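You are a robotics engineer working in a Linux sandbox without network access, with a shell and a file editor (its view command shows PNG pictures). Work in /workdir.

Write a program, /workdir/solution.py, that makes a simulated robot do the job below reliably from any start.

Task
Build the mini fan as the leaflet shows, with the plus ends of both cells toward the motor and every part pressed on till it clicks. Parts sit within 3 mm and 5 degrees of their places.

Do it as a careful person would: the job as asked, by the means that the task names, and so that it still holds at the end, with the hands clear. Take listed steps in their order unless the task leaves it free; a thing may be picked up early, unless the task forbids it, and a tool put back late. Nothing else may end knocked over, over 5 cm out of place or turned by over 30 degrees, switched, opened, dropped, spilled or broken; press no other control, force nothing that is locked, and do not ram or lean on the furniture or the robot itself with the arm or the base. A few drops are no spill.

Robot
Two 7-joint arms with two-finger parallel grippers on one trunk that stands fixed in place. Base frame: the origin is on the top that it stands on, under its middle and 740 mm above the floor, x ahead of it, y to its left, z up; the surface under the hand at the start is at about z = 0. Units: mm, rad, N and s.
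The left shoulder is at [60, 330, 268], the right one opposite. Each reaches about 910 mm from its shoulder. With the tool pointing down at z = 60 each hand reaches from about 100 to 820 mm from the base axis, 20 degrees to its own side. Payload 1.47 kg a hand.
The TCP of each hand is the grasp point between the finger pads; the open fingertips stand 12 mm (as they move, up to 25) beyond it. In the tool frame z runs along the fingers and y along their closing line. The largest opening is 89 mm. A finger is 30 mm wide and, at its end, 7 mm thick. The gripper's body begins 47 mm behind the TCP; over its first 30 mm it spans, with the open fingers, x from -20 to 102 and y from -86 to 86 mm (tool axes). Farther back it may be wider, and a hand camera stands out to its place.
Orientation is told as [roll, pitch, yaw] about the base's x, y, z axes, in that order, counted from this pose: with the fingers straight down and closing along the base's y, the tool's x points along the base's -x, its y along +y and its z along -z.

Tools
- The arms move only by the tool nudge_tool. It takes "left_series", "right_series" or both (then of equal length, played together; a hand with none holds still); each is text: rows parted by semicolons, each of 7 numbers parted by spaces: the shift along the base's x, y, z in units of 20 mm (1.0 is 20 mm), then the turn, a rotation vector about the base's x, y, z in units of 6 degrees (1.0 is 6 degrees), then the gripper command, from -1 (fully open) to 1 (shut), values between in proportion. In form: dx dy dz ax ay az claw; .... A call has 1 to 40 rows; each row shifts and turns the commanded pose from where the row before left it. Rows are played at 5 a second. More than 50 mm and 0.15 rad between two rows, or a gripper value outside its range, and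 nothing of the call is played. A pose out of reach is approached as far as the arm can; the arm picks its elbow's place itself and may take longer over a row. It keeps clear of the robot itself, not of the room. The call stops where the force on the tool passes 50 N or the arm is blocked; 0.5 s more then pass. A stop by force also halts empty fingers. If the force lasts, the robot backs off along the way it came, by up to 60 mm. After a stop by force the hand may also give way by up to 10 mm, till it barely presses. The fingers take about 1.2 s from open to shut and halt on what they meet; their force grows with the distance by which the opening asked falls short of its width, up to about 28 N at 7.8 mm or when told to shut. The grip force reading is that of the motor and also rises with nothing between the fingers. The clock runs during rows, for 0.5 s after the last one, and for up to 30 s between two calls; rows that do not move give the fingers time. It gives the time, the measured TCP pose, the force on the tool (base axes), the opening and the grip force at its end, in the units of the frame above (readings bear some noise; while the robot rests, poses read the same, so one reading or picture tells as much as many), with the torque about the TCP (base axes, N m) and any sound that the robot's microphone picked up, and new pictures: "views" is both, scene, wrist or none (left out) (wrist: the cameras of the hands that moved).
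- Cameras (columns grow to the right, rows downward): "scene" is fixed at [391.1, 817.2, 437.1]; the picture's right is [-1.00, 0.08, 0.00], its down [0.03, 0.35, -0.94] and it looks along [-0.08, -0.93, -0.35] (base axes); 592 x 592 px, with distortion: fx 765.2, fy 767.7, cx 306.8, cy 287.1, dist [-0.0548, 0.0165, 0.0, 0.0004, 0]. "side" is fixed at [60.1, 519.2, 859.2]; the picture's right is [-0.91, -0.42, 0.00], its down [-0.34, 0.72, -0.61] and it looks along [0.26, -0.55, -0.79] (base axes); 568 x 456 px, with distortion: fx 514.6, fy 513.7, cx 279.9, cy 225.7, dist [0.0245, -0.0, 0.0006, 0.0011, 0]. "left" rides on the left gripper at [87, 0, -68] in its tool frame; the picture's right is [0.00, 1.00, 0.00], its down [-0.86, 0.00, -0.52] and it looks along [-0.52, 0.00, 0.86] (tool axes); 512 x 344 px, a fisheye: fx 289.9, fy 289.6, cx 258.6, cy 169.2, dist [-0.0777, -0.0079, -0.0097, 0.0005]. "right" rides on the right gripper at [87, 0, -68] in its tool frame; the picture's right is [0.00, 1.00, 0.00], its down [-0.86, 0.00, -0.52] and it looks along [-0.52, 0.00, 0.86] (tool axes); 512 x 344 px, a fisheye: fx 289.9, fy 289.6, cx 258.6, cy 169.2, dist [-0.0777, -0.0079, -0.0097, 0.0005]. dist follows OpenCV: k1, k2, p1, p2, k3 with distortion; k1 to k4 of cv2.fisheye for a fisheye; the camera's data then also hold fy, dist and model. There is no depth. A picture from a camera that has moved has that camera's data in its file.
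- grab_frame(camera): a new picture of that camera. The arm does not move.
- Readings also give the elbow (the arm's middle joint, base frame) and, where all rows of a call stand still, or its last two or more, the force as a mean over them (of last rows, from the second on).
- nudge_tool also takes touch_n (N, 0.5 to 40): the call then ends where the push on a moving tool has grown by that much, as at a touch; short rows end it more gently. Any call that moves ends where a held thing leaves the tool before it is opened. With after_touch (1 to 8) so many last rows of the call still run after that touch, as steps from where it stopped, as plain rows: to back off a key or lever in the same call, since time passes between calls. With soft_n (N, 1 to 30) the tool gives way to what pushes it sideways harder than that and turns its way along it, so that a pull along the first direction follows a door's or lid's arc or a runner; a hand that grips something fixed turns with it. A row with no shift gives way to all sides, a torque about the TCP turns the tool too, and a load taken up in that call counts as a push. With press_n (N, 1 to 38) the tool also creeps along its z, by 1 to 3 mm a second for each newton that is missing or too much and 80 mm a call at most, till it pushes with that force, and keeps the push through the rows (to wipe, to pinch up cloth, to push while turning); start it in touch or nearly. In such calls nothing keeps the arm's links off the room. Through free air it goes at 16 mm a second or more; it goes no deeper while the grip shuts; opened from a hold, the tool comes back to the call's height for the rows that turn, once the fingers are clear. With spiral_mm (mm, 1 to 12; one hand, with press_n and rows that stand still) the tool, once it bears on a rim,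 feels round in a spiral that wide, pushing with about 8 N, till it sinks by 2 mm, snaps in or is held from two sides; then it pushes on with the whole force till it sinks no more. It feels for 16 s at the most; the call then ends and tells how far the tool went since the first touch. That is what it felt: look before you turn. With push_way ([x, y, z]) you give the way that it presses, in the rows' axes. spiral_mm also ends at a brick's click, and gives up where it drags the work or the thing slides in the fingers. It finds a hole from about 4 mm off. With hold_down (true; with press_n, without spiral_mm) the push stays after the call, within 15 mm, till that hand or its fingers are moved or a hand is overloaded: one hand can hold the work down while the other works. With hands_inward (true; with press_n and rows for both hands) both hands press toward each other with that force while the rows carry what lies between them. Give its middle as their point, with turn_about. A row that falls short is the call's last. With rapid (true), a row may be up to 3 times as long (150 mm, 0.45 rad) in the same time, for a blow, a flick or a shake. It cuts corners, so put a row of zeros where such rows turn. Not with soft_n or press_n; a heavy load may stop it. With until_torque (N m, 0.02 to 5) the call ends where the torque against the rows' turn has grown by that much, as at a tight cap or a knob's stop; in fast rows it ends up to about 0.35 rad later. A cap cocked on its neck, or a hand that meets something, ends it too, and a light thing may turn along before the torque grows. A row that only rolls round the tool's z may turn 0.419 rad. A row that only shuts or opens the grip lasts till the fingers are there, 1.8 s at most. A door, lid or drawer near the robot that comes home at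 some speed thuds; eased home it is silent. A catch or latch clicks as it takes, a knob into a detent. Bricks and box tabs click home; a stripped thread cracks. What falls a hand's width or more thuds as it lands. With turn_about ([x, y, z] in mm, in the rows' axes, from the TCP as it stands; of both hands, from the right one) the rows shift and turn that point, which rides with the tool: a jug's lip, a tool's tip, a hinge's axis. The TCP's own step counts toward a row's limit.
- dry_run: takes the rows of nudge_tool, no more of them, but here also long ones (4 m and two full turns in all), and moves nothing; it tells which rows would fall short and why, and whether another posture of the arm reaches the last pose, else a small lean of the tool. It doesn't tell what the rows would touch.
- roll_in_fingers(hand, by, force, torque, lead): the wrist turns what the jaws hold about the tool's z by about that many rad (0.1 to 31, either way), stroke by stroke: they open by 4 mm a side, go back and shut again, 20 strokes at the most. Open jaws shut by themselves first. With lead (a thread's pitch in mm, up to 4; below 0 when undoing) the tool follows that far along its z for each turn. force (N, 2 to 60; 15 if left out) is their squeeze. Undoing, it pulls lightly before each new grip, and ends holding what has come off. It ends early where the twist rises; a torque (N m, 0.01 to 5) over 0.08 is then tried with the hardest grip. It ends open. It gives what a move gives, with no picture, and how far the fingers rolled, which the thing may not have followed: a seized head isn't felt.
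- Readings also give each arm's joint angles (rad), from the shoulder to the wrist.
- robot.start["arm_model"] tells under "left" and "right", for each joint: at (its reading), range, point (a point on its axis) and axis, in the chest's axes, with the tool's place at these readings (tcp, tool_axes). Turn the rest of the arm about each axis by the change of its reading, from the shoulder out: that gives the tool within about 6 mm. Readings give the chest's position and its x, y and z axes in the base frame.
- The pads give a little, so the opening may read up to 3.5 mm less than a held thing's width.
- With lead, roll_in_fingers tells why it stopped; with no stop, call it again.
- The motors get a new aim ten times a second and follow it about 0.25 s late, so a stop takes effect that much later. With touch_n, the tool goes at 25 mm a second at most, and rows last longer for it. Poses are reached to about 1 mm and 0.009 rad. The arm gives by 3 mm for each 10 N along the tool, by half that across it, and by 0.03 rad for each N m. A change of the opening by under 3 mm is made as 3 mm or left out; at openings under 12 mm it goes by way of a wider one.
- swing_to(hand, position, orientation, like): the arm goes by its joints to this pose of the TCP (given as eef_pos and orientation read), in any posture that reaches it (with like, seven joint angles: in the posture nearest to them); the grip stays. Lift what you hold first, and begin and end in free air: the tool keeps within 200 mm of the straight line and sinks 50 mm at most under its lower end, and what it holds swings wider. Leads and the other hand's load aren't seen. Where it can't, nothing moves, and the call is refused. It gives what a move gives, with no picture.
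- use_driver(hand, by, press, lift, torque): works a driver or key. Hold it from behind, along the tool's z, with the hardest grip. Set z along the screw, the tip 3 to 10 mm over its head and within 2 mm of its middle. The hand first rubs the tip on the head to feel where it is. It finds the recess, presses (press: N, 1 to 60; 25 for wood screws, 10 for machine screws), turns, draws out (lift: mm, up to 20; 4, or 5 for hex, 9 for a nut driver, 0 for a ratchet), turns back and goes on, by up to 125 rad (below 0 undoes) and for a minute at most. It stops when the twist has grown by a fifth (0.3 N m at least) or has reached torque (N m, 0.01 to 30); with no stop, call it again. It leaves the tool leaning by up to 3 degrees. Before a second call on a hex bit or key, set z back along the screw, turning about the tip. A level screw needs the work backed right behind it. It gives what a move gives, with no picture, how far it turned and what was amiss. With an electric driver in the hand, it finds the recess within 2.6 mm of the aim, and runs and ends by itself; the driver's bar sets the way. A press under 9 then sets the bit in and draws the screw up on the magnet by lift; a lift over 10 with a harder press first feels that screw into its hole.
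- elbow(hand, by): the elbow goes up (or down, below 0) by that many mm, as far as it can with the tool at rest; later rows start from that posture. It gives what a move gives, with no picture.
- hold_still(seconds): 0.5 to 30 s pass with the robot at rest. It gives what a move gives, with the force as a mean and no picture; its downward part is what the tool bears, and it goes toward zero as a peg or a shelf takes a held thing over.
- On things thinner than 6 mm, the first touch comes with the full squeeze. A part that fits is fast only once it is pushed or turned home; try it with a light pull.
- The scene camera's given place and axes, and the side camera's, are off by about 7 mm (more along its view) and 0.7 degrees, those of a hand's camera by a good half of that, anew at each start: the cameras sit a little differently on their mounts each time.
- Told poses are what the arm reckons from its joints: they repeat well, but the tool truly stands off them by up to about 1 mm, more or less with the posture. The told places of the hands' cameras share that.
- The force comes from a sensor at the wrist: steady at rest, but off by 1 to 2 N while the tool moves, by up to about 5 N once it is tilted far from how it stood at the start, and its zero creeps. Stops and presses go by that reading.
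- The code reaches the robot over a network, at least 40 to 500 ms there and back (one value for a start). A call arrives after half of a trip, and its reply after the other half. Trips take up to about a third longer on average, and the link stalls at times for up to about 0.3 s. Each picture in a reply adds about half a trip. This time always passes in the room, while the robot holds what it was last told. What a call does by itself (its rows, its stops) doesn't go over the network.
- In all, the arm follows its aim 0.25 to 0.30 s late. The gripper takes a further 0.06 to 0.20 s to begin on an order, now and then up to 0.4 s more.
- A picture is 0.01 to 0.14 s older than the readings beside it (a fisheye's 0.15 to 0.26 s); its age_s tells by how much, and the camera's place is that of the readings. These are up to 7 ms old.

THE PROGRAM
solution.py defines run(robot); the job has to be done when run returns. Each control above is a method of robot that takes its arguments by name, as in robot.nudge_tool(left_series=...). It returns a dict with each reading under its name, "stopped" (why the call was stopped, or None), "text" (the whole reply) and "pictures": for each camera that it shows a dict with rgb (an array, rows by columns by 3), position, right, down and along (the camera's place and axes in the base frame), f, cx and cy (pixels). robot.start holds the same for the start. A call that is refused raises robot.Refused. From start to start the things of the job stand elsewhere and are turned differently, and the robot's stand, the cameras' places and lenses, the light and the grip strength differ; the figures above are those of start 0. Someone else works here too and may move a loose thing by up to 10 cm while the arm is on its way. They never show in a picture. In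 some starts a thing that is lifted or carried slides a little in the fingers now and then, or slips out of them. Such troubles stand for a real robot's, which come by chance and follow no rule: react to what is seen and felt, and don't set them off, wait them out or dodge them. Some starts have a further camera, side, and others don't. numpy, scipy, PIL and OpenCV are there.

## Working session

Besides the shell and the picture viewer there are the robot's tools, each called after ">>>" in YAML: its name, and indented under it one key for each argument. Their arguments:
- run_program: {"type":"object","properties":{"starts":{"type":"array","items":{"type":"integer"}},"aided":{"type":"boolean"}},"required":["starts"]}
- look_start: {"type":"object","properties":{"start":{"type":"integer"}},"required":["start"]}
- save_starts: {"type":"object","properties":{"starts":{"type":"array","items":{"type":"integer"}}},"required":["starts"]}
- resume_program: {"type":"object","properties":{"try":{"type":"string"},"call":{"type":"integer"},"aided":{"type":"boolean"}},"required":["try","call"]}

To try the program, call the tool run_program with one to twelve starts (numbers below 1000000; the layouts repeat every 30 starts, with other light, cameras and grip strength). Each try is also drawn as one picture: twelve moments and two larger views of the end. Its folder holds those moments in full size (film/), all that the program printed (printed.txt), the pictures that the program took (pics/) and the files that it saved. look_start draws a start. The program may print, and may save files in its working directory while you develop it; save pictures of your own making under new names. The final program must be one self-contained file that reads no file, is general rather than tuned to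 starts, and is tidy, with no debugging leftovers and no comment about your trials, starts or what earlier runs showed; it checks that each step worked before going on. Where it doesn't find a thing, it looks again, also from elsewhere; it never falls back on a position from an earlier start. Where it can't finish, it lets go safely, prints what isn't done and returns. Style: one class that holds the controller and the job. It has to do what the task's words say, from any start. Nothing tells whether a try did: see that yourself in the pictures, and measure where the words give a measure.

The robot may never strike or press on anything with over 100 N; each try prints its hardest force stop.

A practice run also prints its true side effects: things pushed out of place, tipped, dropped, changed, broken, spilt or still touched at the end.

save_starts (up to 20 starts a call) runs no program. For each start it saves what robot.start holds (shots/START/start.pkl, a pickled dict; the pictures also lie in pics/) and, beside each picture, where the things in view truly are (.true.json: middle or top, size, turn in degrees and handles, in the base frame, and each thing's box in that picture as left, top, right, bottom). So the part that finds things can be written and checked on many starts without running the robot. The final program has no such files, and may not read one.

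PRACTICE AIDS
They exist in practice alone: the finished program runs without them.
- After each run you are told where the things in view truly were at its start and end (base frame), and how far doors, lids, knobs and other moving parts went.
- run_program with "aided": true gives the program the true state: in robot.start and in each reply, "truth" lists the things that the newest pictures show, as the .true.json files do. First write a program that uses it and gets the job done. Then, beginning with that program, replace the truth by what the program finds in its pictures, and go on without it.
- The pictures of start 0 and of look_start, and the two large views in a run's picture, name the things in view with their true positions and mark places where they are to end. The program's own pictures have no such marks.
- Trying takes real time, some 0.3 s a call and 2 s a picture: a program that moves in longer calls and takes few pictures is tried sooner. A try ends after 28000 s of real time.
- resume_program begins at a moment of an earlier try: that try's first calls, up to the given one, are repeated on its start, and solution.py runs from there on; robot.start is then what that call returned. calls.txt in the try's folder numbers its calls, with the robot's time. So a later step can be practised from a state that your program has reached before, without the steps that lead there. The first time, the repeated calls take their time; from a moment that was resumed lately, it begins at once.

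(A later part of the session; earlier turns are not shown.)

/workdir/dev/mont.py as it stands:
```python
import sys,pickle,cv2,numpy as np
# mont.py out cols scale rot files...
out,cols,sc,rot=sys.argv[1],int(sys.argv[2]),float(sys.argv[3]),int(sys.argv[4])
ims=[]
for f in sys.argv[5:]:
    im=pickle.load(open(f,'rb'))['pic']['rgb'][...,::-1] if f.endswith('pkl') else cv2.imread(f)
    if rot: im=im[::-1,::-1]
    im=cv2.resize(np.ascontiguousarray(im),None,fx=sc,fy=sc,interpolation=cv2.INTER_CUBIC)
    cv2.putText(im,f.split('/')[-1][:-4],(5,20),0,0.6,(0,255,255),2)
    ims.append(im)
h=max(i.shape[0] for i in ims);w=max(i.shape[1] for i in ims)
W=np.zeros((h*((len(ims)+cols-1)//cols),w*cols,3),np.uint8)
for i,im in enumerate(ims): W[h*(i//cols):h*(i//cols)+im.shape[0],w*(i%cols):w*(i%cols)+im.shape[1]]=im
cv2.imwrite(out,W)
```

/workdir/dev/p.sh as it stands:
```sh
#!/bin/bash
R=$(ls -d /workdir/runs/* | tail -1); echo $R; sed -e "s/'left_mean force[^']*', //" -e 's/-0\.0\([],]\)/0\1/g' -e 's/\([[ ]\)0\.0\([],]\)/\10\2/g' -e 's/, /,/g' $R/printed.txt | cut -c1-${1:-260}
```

>>> resume_program:
  try: "009_start0"
  call: 197
  aided: true

```text
start 0: the program ran to its end; ended at 248 s after 87 calls; force stops 0; side effects: none; picture: runs/010_start0/film.png
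truly, at the start (base frame, mm): fan motor middle [230.0, -145.0, 42.0], turned -90.0 degrees; guard dish middle [235.0, -220.0, 31.0], turned -90.0 degrees; fan propeller middle [320.0, -140.0, 41.0], turned -90.0 degrees; guard cage middle [335.0, -220.0, 36.0], turned -90.0 degrees; blue cell middle [215.0, 230.0, 32.0], turned -90.0 degrees; blue cell middle [265.0, 230.0, 32.0], turned -90.0 degrees; battery cover middle [370.0, 230.0, 35.0], turned -90.0 degrees; mini fan leaflet middle [580.0, -24.0, 133.0], turned -90.0 degrees; fan stick middle [307.0, 45.0, 38.0], turned -90.0 degrees; mini fan board middle [300.0, 25.0, 21.0], turned -90.0 degrees
truly, at the end (base frame, mm): fan motor middle [301.0, -36.0, 46.0], turned -91.0 degrees; guard dish middle [301.0, -36.0, 48.0], turned -91.0 degrees; fan propeller middle [320.0, -140.0, 41.0], turned -112.0 degrees; guard cage middle [301.0, -37.0, 61.0], turned -91.0 degrees; blue cell middle [215.0, 230.0, 32.0], turned -90.0 degrees; blue cell middle [265.0, 230.0, 32.0], turned -90.0 degrees; battery cover middle [370.0, 230.0, 35.0], turned -90.0 degrees; fan stick middle [308.0, 46.0, 42.0], turned -91.0 degrees; mini fan board middle [300.0, 25.0, 21.0], turned -90.0 degrees; mini fan leaflet middle [580.0, -24.0, 133.0], turned -90.0 degrees
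as much as was asked; the commanded pose now lies on the row's line, as far along as the tool got"]
in t 233.2 [310.0, 78.1, 79.9] [310.7, 78.0, 80.9] [0.002, 0.009, -1.548] F [-1.1, -0.1, 2.6] T [0.06, 0.02, 0.0] w 0.0 g 22.4 
in t 234.1 [309.5, 78.4, 78.9] [309.8, 78.3, 80.5] [0.003, 0.007, -1.547] F [-0.2, -1.6, 3.7] T [0.02, 0.0, 0.0] w 0.0 g 20.7 
in t 234.9 [309.2, 78.5, 77.9] [309.9, 78.4, 80.4] [0.004, 0.005, -1.547] F [-0.9, -1.3, 6.3] T [0.02, 0.0, 0.0] w 0.0 g 22.2 
in t 235.8 [308.7, 78.6, 76.9] [309.8, 78.5, 80.4] [0.005, 0.005, -1.547] F [0.4, -1.3, 8.2] T [0.03, -0.03, 0.0] w 0.0 g 21.4 
in t 236.6 [308.5, 78.7, 75.9] [309.8, 78.5, 80.4] [0.005, 0.005, -1.547] F [-0.1, -0.7, 10.5] T [0.04, -0.04, 0.0] w 0.0 g 22.1 
in t 237.6 [308.1, 78.9, 74.9] [309.8, 78.5, 80.3] [0.005, 0.004, -1.547] F [-0.4, -0.2, 12.6] T [0.04, -0.05, 0.0] w 0.0 g 21.8 
in t 238.4 [307.8, 79.2, 73.9] [309.7, 78.5, 80.3] [0.007, 0.004, -1.544] F [0.9, -0.1, 14.5] T [0.05, -0.06, 0.0] w 0.0 g 22.3 
in t 239.3 [307.6, 79.5, 72.9] [309.6, 78.5, 80.3] [0.007, 0.004, -1.544] F [0.9, 0.0, 14.7] T [0.04, -0.05, 0.0] w 0.0 g 22.1 
in t 240.1 [307.4, 79.9, 71.9] [309.6, 78.5, 80.2] [0.007, 0.0, -1.545] F [0.2, -1.8, 18.6] T [0.01, -0.04, 0.0] w 0.0 g 21.7 
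in t 240.9 [307.1, 79.9, 70.9] [309.6, 78.6, 80.2] [0.007, 0.0, -1.545] F [0.1, -1.8, 18.5] T [0.01, -0.05, 0.02] w 0.0 g 22.1 
in t 241.8 [306.8, 80.0, 69.9] [309.6, 78.6, 80.2] [0.009, -0.002, -1.545] F [-0.2, -1.4, 20.8] T [0.03, -0.04, 0.01] w 0.0 g 21.3 
in t 242.6 [306.5, 80.1, 68.9] [309.5, 78.6, 80.2] [0.011, -0.002, -1.543] F [1.1, -1.5, 22.7] T [0.05, -0.06, 0.01] w 0.0 g 22.5 
in t 243.4 [306.3, 80.2, 67.9] [309.4, 78.7, 80.1] [0.011, -0.002, -1.543] F [0.8, -1.0, 25.0] T [0.07, -0.05, 0.01] w 0.0 g 22.5 
in t 244.2 [306.1, 80.3, 66.9] [309.4, 78.6, 80.1] [0.011, -0.004, -1.543] F [0.3, -0.5, 27.3] T [0.07, -0.06, 0.01] w 0.0 g 21.9 
   TRUE [([370.0, 230.0, 35.0], -90.0, 0, [25.0, 45.0])]
relax t 245.2 [309.4, 78.6, 79.6] [309.6, 78.4, 80.6] [0.002, 0.009, -1.546] F [-0.5, 0.2, 2.3] T [0.06, -0.05, 0.01] w 0.0 g 20.9 
open t 246.6 [309.4, 78.6, 79.6] [309.7, 79.0, 79.3] [0.004, 0.009, -1.546] F [-0.3, -0.2, -0.3] T [0.04, -0.04, 0.0] w 42.2 g 0.2 ['left_mean force: [-0.58, -0.21, 1.57]', 'right_mean force: [0.1, 0.02, -0.28]']
lift t 247.7 [309.4, 78.6, 119.6] [309.8, 79.3, 119.2] [0.004, 0.007, -1.546] F [-0.4, -0.1, -0.4] T [0.02, -0.05, 0.0] w 42.2 g 0.0 
   TRUE [([370.0, 230.0, 35.0], -90.0, 0, [25.0, 45.0])]
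```

```bash
cd /workdir; dev/p.sh | sed -e 's/ T \[[^]]*\]//'; R=$(ls -d runs/* | tail -1); tail -1 $R/calls.txt; python3 dev/mont.py m1.png 4 1 1 $R/[abc][0345].pkl
```

```text
/workdir/runs/010_start0
above t 174.4 [267.4,241.0,125.5] [267.4,241.0,125.5] [-0.002,0.005,-1.445] F [0.1,-0.3,-0.2] w 35.7 g 0.1 ['left hand out of reach,approached as far as the arm can: row 13 (row 13: joint 2,7 at its end (1 is at the shoulder); short by 20.0 
down t 175.2 [266.2,238.9,118.1] [266.2,238.9,118.1] [-0.002,0.005,-1.445] F [0,-0.3,-0.2] w 35.7 g 0.1 ['left hand out of reach,approached as far as the arm can: row 1 (row 1: joint 2,7 at its end (1 is at the shoulder); short by 7.0 mm and 0.0 r
   TRUE [([215.0,230.0,32.0],-90.0,3,[25.0,40.0]),([265.0,230.0,32.0],-90.0,3,[25.0,40.0])]
grip t 176.8 [266.2,238.9,118.1] [266.3,238.9,118.1] [0,0.009,-1.445] F [0.1,-0.5,-0.3] w 0.0 g 22.5 ['right_mean force: [-0.24,-0.04,-0.11]']
   TRUE [([215.0,230.0,32.0],-90.0,3,[25.0,40.0]),([265.0,230.0,32.0],-90.0,3,[25.0,40.0])]
lift t 178.0 [266.2,238.9,168.1] [266.3,238.7,168.3] [0.002,0.009,-1.445] F [0.1,-0.7,-0.4] w 0.0 g 23.2 
over t 180.0 [310.0,50.3,104.0] [310.8,50.2,103.5] [-0.002,0.012,-1.443] F [0.5,-0.6,-0.2] w 0.0 g 22.7 
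over t 180.8 [310.0,50.3,85.0] [311.1,50.4,84.5] [-0.002,0.009,-1.445] F [0.1,-0.6,-0.3] w 0.0 g 22.4 
   TRUE [([215.0,230.0,32.0],-90.0,3,[25.0,40.0]),([265.0,230.0,32.0],-90.0,3,[25.0,40.0])]
over t 183.7 [310.8,50.4,61.5] [310.8,50.4,61.5] [-0.002,0.007,-1.445] F [-0.2,-0.3,0.5] w 0.0 g 21.5 ["stopped in row 9 (left hand): the force on the tool changed by as much as was asked; the commanded pose now lies on the row's line,as fa
in t 184.5 [310.8,50.4,60.5] [310.9,50.3,61.4] [0,0.005,-1.445] F [-0.3,-0.6,2.2] w 0.0 g 22.3 
in t 185.3 [310.5,50.6,59.5] [310.9,50.3,61.3] [0,0.005,-1.445] F [-0.6,0.7,4.6] w 0.0 g 21.9 
in t 186.1 [310.1,51.1,58.5] [310.7,50.6,61.3] [0,0.004,-1.444] F [0.5,-1.4,6.3] w 0.0 g 22.0 
in t 186.9 [309.8,51.2,57.5] [310.7,50.6,61.2] [0,0.002,-1.443] F [0.5,-1.5,8.2] w 0.0 g 22.1 
in t 187.8 [309.6,51.3,56.5] [310.7,50.6,61.2] [0.002,0.002,-1.443] F [0,-0.8,10.5] w 0.0 g 21.5 
in t 188.6 [309.3,51.5,55.5] [310.6,50.6,61.1] [0.003,0,-1.443] F [1.5,-0.7,12.3] w 0.0 g 22.2 
in t 189.4 [309.2,51.8,54.5] [310.6,50.6,61.1] [0.003,0,-1.443] F [1.3,-0.7,12.4] w 0.0 g 22.4 
in t 190.2 [309.1,52.0,53.5] [310.5,50.6,61.1] [0.003,0,-1.442] F [1.1,0.1,14.6] w 0.0 g 22.4 
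in t 191.1 [309.0,52.3,52.5] [310.5,50.6,61.0] [0.003,0,-1.442] F [0.8,0.6,16.7] w 0.0 g 22.3 
in t 191.9 [308.8,52.8,51.5] [310.5,50.7,61.0] [0.003,-0.002,-1.442] F [0.6,-1.5,18.3] w 0.0 g 22.5 
in t 192.7 [308.6,52.9,50.5] [310.5,50.7,61.0] [0.003,-0.002,-1.442] F [0.4,-1.0,20.5] w 0.0 g 21.9 
in t 193.5 [308.4,53.1,49.5] [310.4,50.9,60.8] [0.003,-0.002,-1.442] F [-0.1,-0.3,22.8] w 0.0 g 22.1 
in t 194.3 [308.0,53.4,48.5] [310.3,50.9,60.8] [0.005,-0.004,-1.442] F [1.5,-0.2,24.7] w 0.0 g 22.0 
in t 195.2 [308.0,53.7,47.5] [310.2,51.0,60.8] [0.007,-0.005,-1.442] F [1.2,-2.7,26.3] w 0.0 g 21.5 
   TRUE [([215.0,230.0,32.0],-90.0,3,[25.0,40.0]),([265.0,230.0,32.0],-90.0,3,[25.0,40.0])]
relax t 196.1 [310.2,51.0,60.3] [310.3,51.0,61.2] [-0.002,0.005,-1.445] F [-0.2,0.1,2.6] w 0.0 g 22.4 
open t 197.6 [310.2,51.0,60.3] [311.6,50.6,60.6] [0,0.004,-1.442] F [2.7,-1.1,1.0] w 26.5 g 0.0 ['right_mean force: [-0.17,-0.02,-0.12]']
lift t 198.7 [310.2,51.0,100.3] [310.4,51.1,100.4] [0,0.007,-1.445] F [0.1,-0.5,-0.4] w 25.8 g 0.1 
   TRUE [([215.0,230.0,32.0],-90.0,3,[25.0,40.0]),([265.0,230.0,32.0],-90.0,3,[25.0,40.0])]
above t 200.8 [226.8,208.2,108.5] [226.8,208.2,108.5] [0.004,-0.002,-1.55] F [0.2,-0.7,-0.4] w 36.0 g 0.0 ["left hand out of reach,approached as far as the arm can: row 7 (row 7: the arm would meet the robot's body; short by 25.0 mm and 0.017
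down t 201.6 [227.1,208.0,108.5] [227.1,208.0,108.5] [0.004,0,-1.55] F [0.1,-0.5,-0.4] w 36.0 g 0.0 ["left hand out of reach,approached as far as the arm can: row 1 (row 1: the arm would meet the robot's body; short by 15.0 mm and 0.0 rad)"]
   TRUE [([215.0,230.0,32.0],-90.0,3,[25.0,40.0]),([265.0,230.0,32.0],-90.0,3,[25.0,40.0])]
grip t 203.2 [227.1,208.0,108.5] [227.1,208.0,108.4] [0.004,0,-1.55] F [0.1,-0.6,-0.4] w 0.0 g 22.1 ['right_mean force: [-0.22,-0.04,-0.11]']
   TRUE [([215.0,230.0,32.0],-90.0,3,[25.0,40.0]),([265.0,230.0,32.0],-90.0,3,[25.0,40.0])]
lift t 204.4 [227.1,208.0,158.5] [226.7,207.2,159.1] [0.005,-0.002,-1.55] F [0.2,-0.3,-0.4] w 0.0 g 22.4 
over t 206.0 [310.0,106.3,104.0] [309.9,105.9,104.6] [0,0.003,-1.552] F [0,-0.3,-0.2] w 0.0 g 22.8 
over t 206.8 [310.0,106.3,85.0] [309.1,106.1,85.4] [0.002,0,-1.552] F [0.3,-0.4,-0.2] w 0.0 g 23.1 
   TRUE [([215.0,230.0,32.0],-90.0,3,[25.0,40.0]),([265.0,230.0,32.0],-90.0,3,[25.0,40.0])]
over t 209.7 [309.8,106.0,61.4] [309.8,106.0,61.4] [0.003,0,-1.55] F [-0.5,-0.3,0.3] w 0.0 g 21.8 ["stopped in row 9 (left hand): the force on the tool changed by as much as was asked; the commanded pose now lies on the row's line,as far al
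in t 210.5 [309.8,106.0,60.4] [309.9,105.9,61.3] [0.003,0,-1.55] F [-0.5,0,2.4] w 0.0 g 22.2 
in t 211.3 [309.4,106.3,59.4] [310.0,106.1,61.3] [0.003,-0.003,-1.552] F [-0.6,-1.9,4.4] w 0.0 g 21.8 
in t 212.1 [309.0,106.3,58.4] [309.9,106.1,61.2] [0.005,-0.002,-1.55] F [0.4,0.7,6.8] w 0.0 g 22.3 
in t 212.9 [308.7,106.7,57.4] [309.9,106.2,61.1] [0.007,-0.003,-1.55] F [0.3,-1.4,8.9] w 0.0 g 22.2 
in t 213.8 [308.4,106.8,56.4] [309.9,106.2,61.1] [0.007,-0.003,-1.55] F [0,-0.8,11.2] w 0.0 g 21.9 
in t 214.6 [308.1,107.0,55.4] [309.7,106.2,61.0] [0.009,-0.005,-1.55] F [1.6,-0.6,13.1] w 0.0 g 22.1 
in t 215.5 [308.0,107.2,54.4] [309.6,106.2,61.0] [0.009,-0.005,-1.55] F [1.2,-0.1,15.5] w 0.0 g 21.9 
in t 216.3 [307.8,107.5,53.4] [309.6,106.2,60.9] [0.009,-0.005,-1.548] F [0.7,0.5,17.8] w 0.0 g 21.6 
in t 217.1 [307.6,107.9,52.4] [309.5,106.3,60.9] [0.011,-0.007,-1.55] F [0.6,-1.8,19.8] w 0.0 g 22.0 
in t 217.9 [307.3,107.9,51.4] [309.5,106.3,60.9] [0.011,-0.007,-1.55] F [0.4,-1.5,19.8] w 0.0 g 21.9 
in t 218.7 [307.1,108.0,50.4] [309.3,106.2,60.7] [0.011,-0.007,-1.55] F [0.2,-1.2,22.2] w 0.0 g 22.6 
in t 219.6 [306.8,108.1,49.4] [309.1,106.3,60.7] [0.012,-0.009,-1.548] F [1.5,-1.1,24.0] w 0.0 g 21.6 
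in t 220.4 [306.6,108.2,48.4] [309.1,106.3,60.7] [0.012,-0.009,-1.548] F [1.1,-0.6,26.5] w 0.0 g 22.0 
   TRUE [([215.0,230.0,32.0],-90.0,3,[25.0,40.0]),([265.0,230.0,32.0],-90.0,3,[25.0,40.0])]
relax t 221.4 [309.1,106.3,60.2] [309.2,106.1,61.2] [0.004,-0.002,-1.55] F [-0.4,1.0,3.6] w 0.0 g 21.9 
open t 222.6 [309.1,106.3,60.2] [309.2,106.1,60.0] [0.004,0,-1.55] F [0.3,0.2,-0.7] w 27.2 g 0.0 ['right_mean force: [-0.16,-0.04,-0.1]']
lift t 223.6 [309.1,106.3,100.2] [309.0,106.0,100.8] [0.005,-0.002,-1.55] F [-0.1,-0.3,-0.4] w 25.8 g 0.1 
   TRUE [([215.0,230.0,32.0],-90.0,3,[25.0,40.0]),([265.0,230.0,32.0],-90.0,3,[25.0,40.0])]
above t 224.8 [327.5,146.1,104.6] [327.5,146.1,104.6] [0.003,0.004,-1.553] F [-0.3,-0.3,0] w 49.0 g 0.1 ['left hand out of reach,approached as far as the arm can: row 2 (row 2: joint 2,7 at its end (1 is at the shoulder); short by 11.0 mm a
down t 225.8 [327.8,147.9,103.4] [327.8,147.9,103.4] [0.002,0.007,-1.551] F [-0.2,-0.2,-0.4] w 49.0 g 0.0 ['left hand out of reach,approached as far as the arm can: row 1 (row 1: joint 2,7 at its end (1 is at the shoulder); short by 11.0 mm
   TRUE [([370.0,230.0,35.0],-90.0,0,[25.0,45.0])]
grip t 227.5 [327.8,147.9,103.4] [327.8,147.9,103.3] [0.002,0.007,-1.547] F [-0.2,-0.3,-0.3] w 0.0 g 20.5 ['right_mean force: [0.14,0,-0.23]']
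   TRUE [([370.0,230.0,35.0],-90.0,0,[25.0,45.0])]
lift t 228.7 [327.8,147.9,153.4] [328.1,148.3,154.0] [0.004,0.009,-1.547] F [-0.3,-0.1,-0.4] w 0.0 g 20.4 
over t 229.9 [310.0,78.3,106.0] [310.7,78.3,105.7] [0.002,0.012,-1.546] F [-0.3,-0.2,-0.3] w 0.0 g 20.1 
over t 230.7 [310.0,78.3,88.0] [310.6,78.3,88.0] [0.002,0.011,-1.546] F [-0.1,0.1,-0.1] w 0.0 g 20.4 
   TRUE [([370.0,230.0,35.0],-90.0,0,[25.0,45.0])]
over t 232.4 [310.0,78.1,80.9] [310.0,78.1,80.9] [0.002,0.011,-1.546] F [-0.2,-0.1,0.6] w 0.0 g 21.1 ["stopped in row 5 (left hand): the force on the tool changed by as much as was asked; the commanded pose now lies on the row's line,as far al
in t 233.2 [310.0,78.1,79.9] [310.7,78.0,80.9] [0.002,0.009,-1.548] F [-1.1,-0.1,2.6] w 0.0 g 22.4 
in t 234.1 [309.5,78.4,78.9] [309.8,78.3,80.5] [0.003,0.007,-1.547] F [-0.2,-1.6,3.7] w 0.0 g 20.7 
in t 234.9 [309.2,78.5,77.9] [309.9,78.4,80.4] [0.004,0.005,-1.547] F [-0.9,-1.3,6.3] w 0.0 g 22.2 
in t 235.8 [308.7,78.6,76.9] [309.8,78.5,80.4] [0.005,0.005,-1.547] F [0.4,-1.3,8.2] w 0.0 g 21.4 
in t 236.6 [308.5,78.7,75.9] [309.8,78.5,80.4] [0.005,0.005,-1.547] F [-0.1,-0.7,10.5] w 0.0 g 22.1 
in t 237.6 [308.1,78.9,74.9] [309.8,78.5,80.3] [0.005,0.004,-1.547] F [-0.4,-0.2,12.6] w 0.0 g 21.8 
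in t 238.4 [307.8,79.2,73.9] [309.7,78.5,80.3] [0.007,0.004,-1.544] F [0.9,-0.1,14.5] w 0.0 g 22.3 
in t 239.3 [307.6,79.5,72.9] [309.6,78.5,80.3] [0.007,0.004,-1.544] F [0.9,0,14.7] w 0.0 g 22.1 
in t 240.1 [307.4,79.9,71.9] [309.6,78.5,80.2] [0.007,0,-1.545] F [0.2,-1.8,18.6] w 0.0 g 21.7 
in t 240.9 [307.1,79.9,70.9] [309.6,78.6,80.2] [0.007,0,-1.545] F [0.1,-1.8,18.5] w 0.0 g 22.1 
in t 241.8 [306.8,80.0,69.9] [309.6,78.6,80.2] [0.009,-0.002,-1.545] F [-0.2,-1.4,20.8] w 0.0 g 21.3 
in t 242.6 [306.5,80.1,68.9] [309.5,78.6,80.2] [0.011,-0.002,-1.543] F [1.1,-1.5,22.7] w 0.0 g 22.5 
in t 243.4 [306.3,80.2,67.9] [309.4,78.7,80.1] [0.011,-0.002,-1.543] F [0.8,-1.0,25.0] w 0.0 g 22.5 
in t 244.2 [306.1,80.3,66.9] [309.4,78.6,80.1] [0.011,-0.004,-1.543] F [0.3,-0.5,27.3] w 0.0 g 21.9 
   TRUE [([370.0,230.0,35.0],-90.0,0,[25.0,45.0])]
relax t 245.2 [309.4,78.6,79.6] [309.6,78.4,80.6] [0.002,0.009,-1.546] F [-0.5,0.2,2.3] w 0.0 g 20.9 
open t 246.6 [309.4,78.6,79.6] [309.7,79.0,79.3] [0.004,0.009,-1.546] F [-0.3,-0.2,-0.3] w 42.2 g 0.2 ['right_mean force: [0.1,0.02,-0.28]']
lift t 247.7 [309.4,78.6,119.6] [309.8,79.3,119.2] [0.004,0.007,-1.546] F [-0.4,-0.1,-0.4] w 42.2 g 0.0 
   TRUE [([370.0,230.0,35.0],-90.0,0,[25.0,45.0])]
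284 247.7 s grab_frame
```

View /workdir/m1.png

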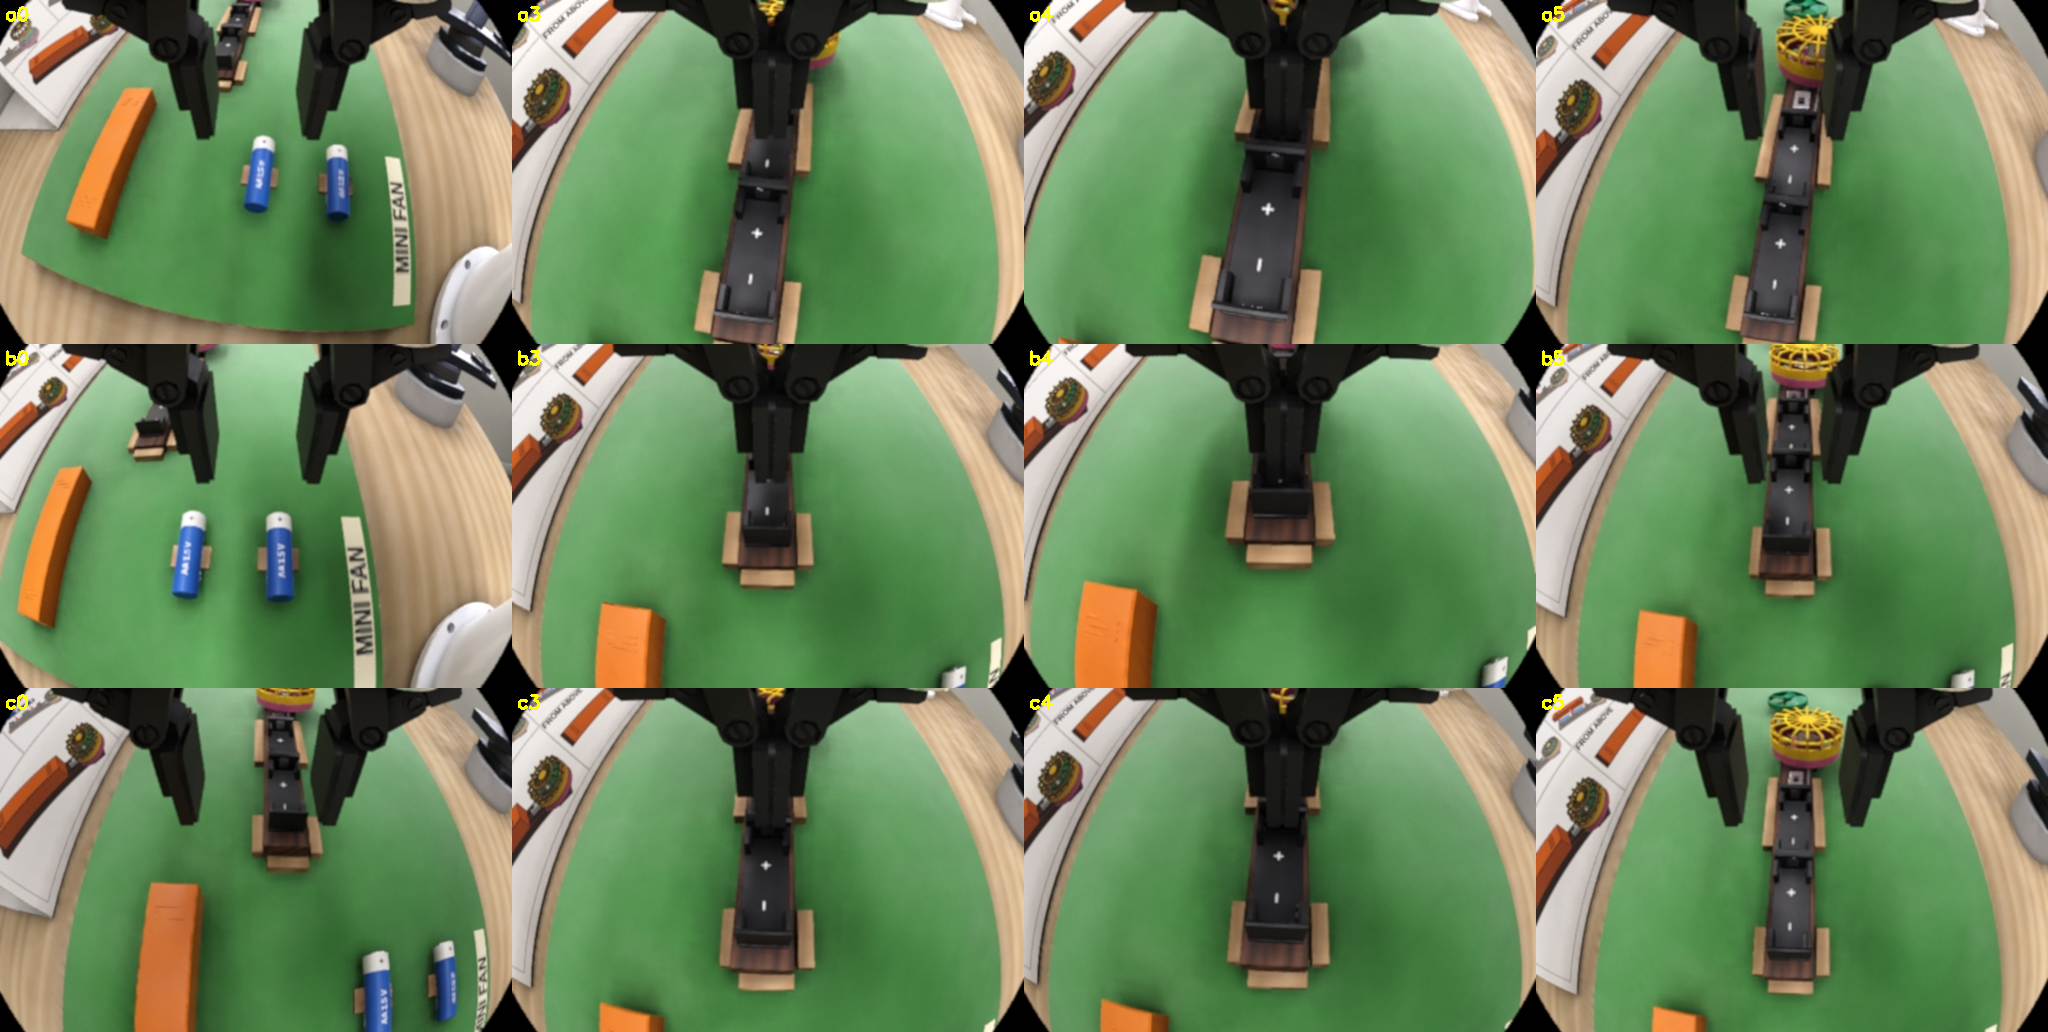

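```bash
cd /workdir; ls; ls dev runs; cat dev/base.py; cat dev/geo.py; cat dev/mont.py; cat dev/p.sh
```

```text
corr0.npy
dev
m1.png
m2.png
m3.png
m4.png
m_side.png
pics
runs
shots
show_truth.py
show_truth2.py
solution.py
start0
t.py
t2.py
vc0.pkl
dev:
base.py
geo.py
mont.py
p.sh

runs:
003_start0
004_start25
005_start0
006_start0
007_start0
008_start0
009_start0
010_start0
import numpy as np, cv2, pickle, math
from scipy.spatial.transform import Rotation as Rot
R0=np.diag([-1.,1.,-1.])
Q=-math.pi/2
def rpy(o): return Rot.from_euler('xyz',o)
def ext(w): return 12+math.sqrt(55**2-(35.465-(88.7-w)/2)**2)-42.04
SKIP=('_eef_pos','_orientation','_contact_force','_ft_torque','_opening','_grasp_force','_joint angles','_elbow','chest ','time_s','joints allow')
class B:
    def __init__(s,robot):
        s.r=robot; s.last=robot.start; s.n=0; s.truth=robot.start.get('truth')
        s.claw={h:(-1 if s.last[h+'_opening']>85 else 1 if s.last[h+'_grasp_force']>5 else 1-2*s.last[h+'_opening']/88.7) for h in('left','right')}
        s.aim={}; s.aimo={}
        for h in('left','right'): s.sync(h)
    def sync(s,h): s.aim[h]=s.pos(h); s.aimo[h]=rpy(s.ori(h))
    def pos(s,h): return np.array(s.last[h+'_eef_pos'],float)
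    def ori(s,h): return np.array(s.last[h+'_orientation'],float)
    def rows(s,h,rows,**k):
        t='; '.join(' '.join('%.5f'%v for v in r) for r in rows)
        s.last=s.r.nudge_tool(**{h+'_series':t},**k)
        s.claw[h]=rows[-1][6]
        for r in rows:
            s.aim[h]=s.aim[h]+20*np.array(r[:3]); s.aimo[h]=Rot.from_rotvec(np.radians(6*np.array(r[3:6])))*s.aimo[h]
        if s.last['stopped'] or 'press_n' in k or 'out of reach' in s.last['text']: s.sync(h)
        return s.last
    def go(s,h,p,o=None,step=30,claw=None,settle=0,**k):
        d=np.array(p,float)-s.aim[h]
        rv=np.zeros(3) if o is None else (rpy(o)*s.aimo[h].inv()).as_rotvec()
        n=max(1,math.ceil(np.linalg.norm(d)/step),math.ceil(np.linalg.norm(rv)/0.13))
        c=s.claw[h] if claw is None else claw
        rows=[list(d/n/20)+list(np.degrees(rv)/n/6)+[c]]*n+[[0]*6+[c]]*settle
        return s.rows(h,rows,**k)
    def by(s,h,d,**k): return s.go(h,s.aim[h]+np.array(d),**k)
    def grip(s,h,w,n=1):
        c=1-2*w/88.7
        return s.rows(h,[[0]*6+[float(np.clip(c,-1,1))]]*n)
    def still(s,h,n,**k): return s.rows(h,[[0]*6+[s.claw[h]]]*n,**k)
    def show(s,h,tag=''):
        l=s.last
        ex=[x for x in l['text'].split('\n') if not any(k in x.split(':')[0] for k in SKIP)]
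        print(tag,'t',l['time_s'],np.round(s.aim[h],1).tolist(),l[h+'_eef_pos'],l[h+'_orientation'],'F',l[h+'_contact_force'],'T',l[h+'_ft_torque'],'w',l[h+'_opening'],'g',l[h+'_grasp_force'],ex or '')
    def snap(s,h,tag,name=None):
        r=s.r.grab_frame(camera=h)
        p=r['pictures'][h]; s.truth=r.get('truth')
        pickle.dump(dict(pic=p,state={k:v for k,v in s.last.items() if k!='pictures'},truth=r.get('truth')),open(f'{tag}.pkl','wb'))
        if name: print('   TRUE',[(t['centre'],t['yaw'],t['tilt'],t['foot_top_z']) for t in s.truth or [] if name in t['name']])
        return p
    def push(s,h,n,fmax,dz=1.0,name=None,stop_snap=False):
        sh=np.array([60,330 if h=='left' else -330]); rad=s.pos(h)[:2]-sh; rad/=np.linalg.norm(rad)
        for i in range(n):
            F=np.array(s.last[h+'_contact_force'])
            lat=0.15*F[:2]-(0.45*dz*rad if F[2]>1.5 else 0) if np.linalg.norm(F)>1.2 else np.zeros(2)
            s.by(h,[lat[0],lat[1],-dz]); s.show(h,'in')
            if s.last[h+'_contact_force'][2]>fmax or (stop_snap and 'snap' in s.last['text']): break
    def relax(s,h):
        s.go(h,s.pos(h)+[0,0,-0.5]); s.show(h,'relax')
import numpy as np, cv2, pickle
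from scipy.spatial.transform import Rotation as Rot
def load(f): return pickle.load(open(f,'rb'))
def proj(p,X,corr=None):
    R=np.array([p['right'],p['down'],p['along']],float)
    c=(np.asarray(X,float)-np.array(p['position']))@R.T
    if corr is not None:
        c=(c-corr[:3])@Rot.from_rotvec(corr[3:6]).as_matrix()
    r=np.hypot(c[...,0],c[...,1]); th=np.arctan2(r,c[...,2]); k=p['dist']; t2=th*th
    td=th*(1+t2*(k[0]+t2*(k[1]+t2*(k[2]+t2*k[3]))))
    s=td/np.maximum(r,1e-9)
    return np.stack([p['cx']+p['f']*s*c[...,0],p['cy']+p['fy']*s*c[...,1]],-1)
def ortho(p,cx,cy,z,w,h,sc=8,corr=None,grid=5):
    # up=+x, right=-y
    ys=cy+w/2-(np.arange(int(w*sc))+.5)/sc; xs=cx+h/2-(np.arange(int(h*sc))+.5)/sc
    X,Y=np.meshgrid(xs,ys,indexing='ij')
    uv=proj(p,np.stack([X,Y,np.full_like(X,z)],-1),corr).astype(np.float32)
    im=cv2.remap(np.ascontiguousarray(p['rgb'][...,::-1]),uv[...,0],uv[...,1],cv2.INTER_CUBIC)
    im=(255*(im/255.)**0.7).astype(np.uint8)
    if grid:
        for y in np.arange(np.ceil((cy-w/2)/grid)*grid,cy+w/2,grid):
            u=int((cy+w/2-y)*sc)
            for x in np.arange(np.ceil((cx-h/2)/grid)*grid,cx+h/2,grid):
                v=int((cx+h/2-x)*sc); cv2.circle(im,(u,v),1,(0,255,255) if (x%10 or y%10) else (0,0,255),-1)
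            if y%10==0: cv2.putText(im,'%d'%y,(u-12,12),0,0.4,(255,255,255),1)
        for x in np.arange(np.ceil((cx-h/2)/10)*10,cx+h/2,10):
            cv2.putText(im,'%d'%x,(0,int((cx+h/2-x)*sc)+4),0,0.4,(255,255,255),1)
    return im
import sys,pickle,cv2,numpy as np
# mont.py out cols scale rot files...
out,cols,sc,rot=sys.argv[1],int(sys.argv[2]),float(sys.argv[3]),int(sys.argv[4])
ims=[]
for f in sys.argv[5:]:
    im=pickle.load(open(f,'rb'))['pic']['rgb'][...,::-1] if f.endswith('pkl') else cv2.imread(f)
    if rot: im=im[::-1,::-1]
    im=cv2.resize(np.ascontiguousarray(im),None,fx=sc,fy=sc,interpolation=cv2.INTER_CUBIC)
    cv2.putText(im,f.split('/')[-1][:-4],(5,20),0,0.6,(0,255,255),2)
    ims.append(im)
h=max(i.shape[0] for i in ims);w=max(i.shape[1] for i in ims)
W=np.zeros((h*((len(ims)+cols-1)//cols),w*cols,3),np.uint8)
for i,im in enumerate(ims): W[h*(i//cols):h*(i//cols)+im.shape[0],w*(i%cols):w*(i%cols)+im.shape[1]]=im
cv2.imwrite(out,W)
#!/bin/bash
R=$(ls -d /workdir/runs/* | tail -1); echo $R; sed -e "s/'left_mean force[^']*', //" -e 's/-0\.0\([],]\)/0\1/g' -e 's/\([[ ]\)0\.0\([],]\)/\10\2/g' -e 's/, /,/g' $R/printed.txt | cut -c1-${1:-260}
```

```bash
cd /workdir; cat solution.py | sed -n '/^def run/,$p'; ls runs/010_start0 runs/010_start0/film; tail -30 runs/010_start0/calls.txt | cut -c1-250
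```

```text
def run(robot):
    b=B(robot)
    b.go('right',[300,-280,200])
    h='left'
    for k,(x,yb) in enumerate([(265,50.3),(215,106.3)]):
        t='ab'[k]
        b.go(h,[x,230,110],[0,0,Q],claw=0.2); b.show(h,'above')
        b.go(h,[x,230,54],step=15); b.show(h,'down'); b.snap(h,t+'0','cell')
        b.grip(h,0); b.show(h,'grip'); b.snap(h,t+'1','cell')
        b.by(h,[0,0,50]); b.show(h,'lift')
        b.go(h,[310,yb,104]); b.show(h,'over')
        b.go(h,[310,yb,85]); b.show(h,'over'); b.snap(h,t+'3','cell')
        b.go(h,[310,yb,60],step=3,touch_n=3); b.show(h,'over')
        b.push(h,20,26,stop_snap=True)
        b.snap(h,t+'4','cell')
        b.relax(h)
        b.grip(h,26); b.show(h,'open')
        b.by(h,[0,0,40]); b.show(h,'lift'); b.snap(h,t+'5','cell')
    b.go(h,[370,230,110],[0,0,Q],claw=-0.1); b.show(h,'above')
    b.go(h,[370,230,56],step=15); b.show(h,'down'); b.snap(h,'c0','cover')
    b.grip(h,0); b.show(h,'grip'); b.snap(h,'c1','cover')
    b.by(h,[0,0,50]); b.show(h,'lift')
    b.go(h,[310,78.3,106]); b.show(h,'over')
    b.go(h,[310,78.3,88]); b.show(h,'over'); b.snap(h,'c3','cover')
    b.go(h,[310,78.3,55],step=3,touch_n=3); b.show(h,'over')
    b.push(h,20,26,stop_snap=True)
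    b.snap(h,'c4','cover')
    b.relax(h)
    b.grip(h,42); b.show(h,'open')
    b.by(h,[0,0,40]); b.show(h,'lift'); b.snap(h,'c5','cover')
runs/010_start0:
a0.pkl
a1.pkl
a3.pkl
a4.pkl
a5.pkl
b0.pkl
b1.pkl
b3.pkl
b4.pkl
b5.pkl
c0.pkl
c1.pkl
c3.pkl
c4.pkl
c5.pkl
calls.txt
film
film.png
pics
printed.txt
solution.py

runs/010_start0/film:
00_114s.png
01_120s.png
02_133s.png
03_142s.png
04_150s.png
05_166s.png
06_175s.png
07_195s.png
08_206s.png
09_217s.png
10_241s.png
11_248s.png
255 223.7 s grab_frame
256 224.8 s nudge_tool
257 225.8 s nudge_tool
258 225.8 s grab_frame
259 227.5 s nudge_tool
260 227.6 s grab_frame
261 228.7 s nudge_tool
262 229.9 s nudge_tool
263 230.7 s nudge_tool
264 230.8 s grab_frame
265 232.4 s nudge_tool
266 233.2 s nudge_tool
267 234.1 s nudge_tool
268 234.9 s nudge_tool
269 235.8 s nudge_tool
270 236.6 s nudge_tool
271 237.6 s nudge_tool
272 238.4 s nudge_tool
273 239.3 s nudge_tool
274 240.1 s nudge_tool
275 240.9 s nudge_tool
276 241.8 s nudge_tool
277 242.6 s nudge_tool
278 243.4 s nudge_tool
279 244.2 s nudge_tool
280 244.3 s grab_frame
281 245.2 s nudge_tool
282 246.6 s nudge_tool
283 247.7 s nudge_tool
284 247.7 s grab_frame
```

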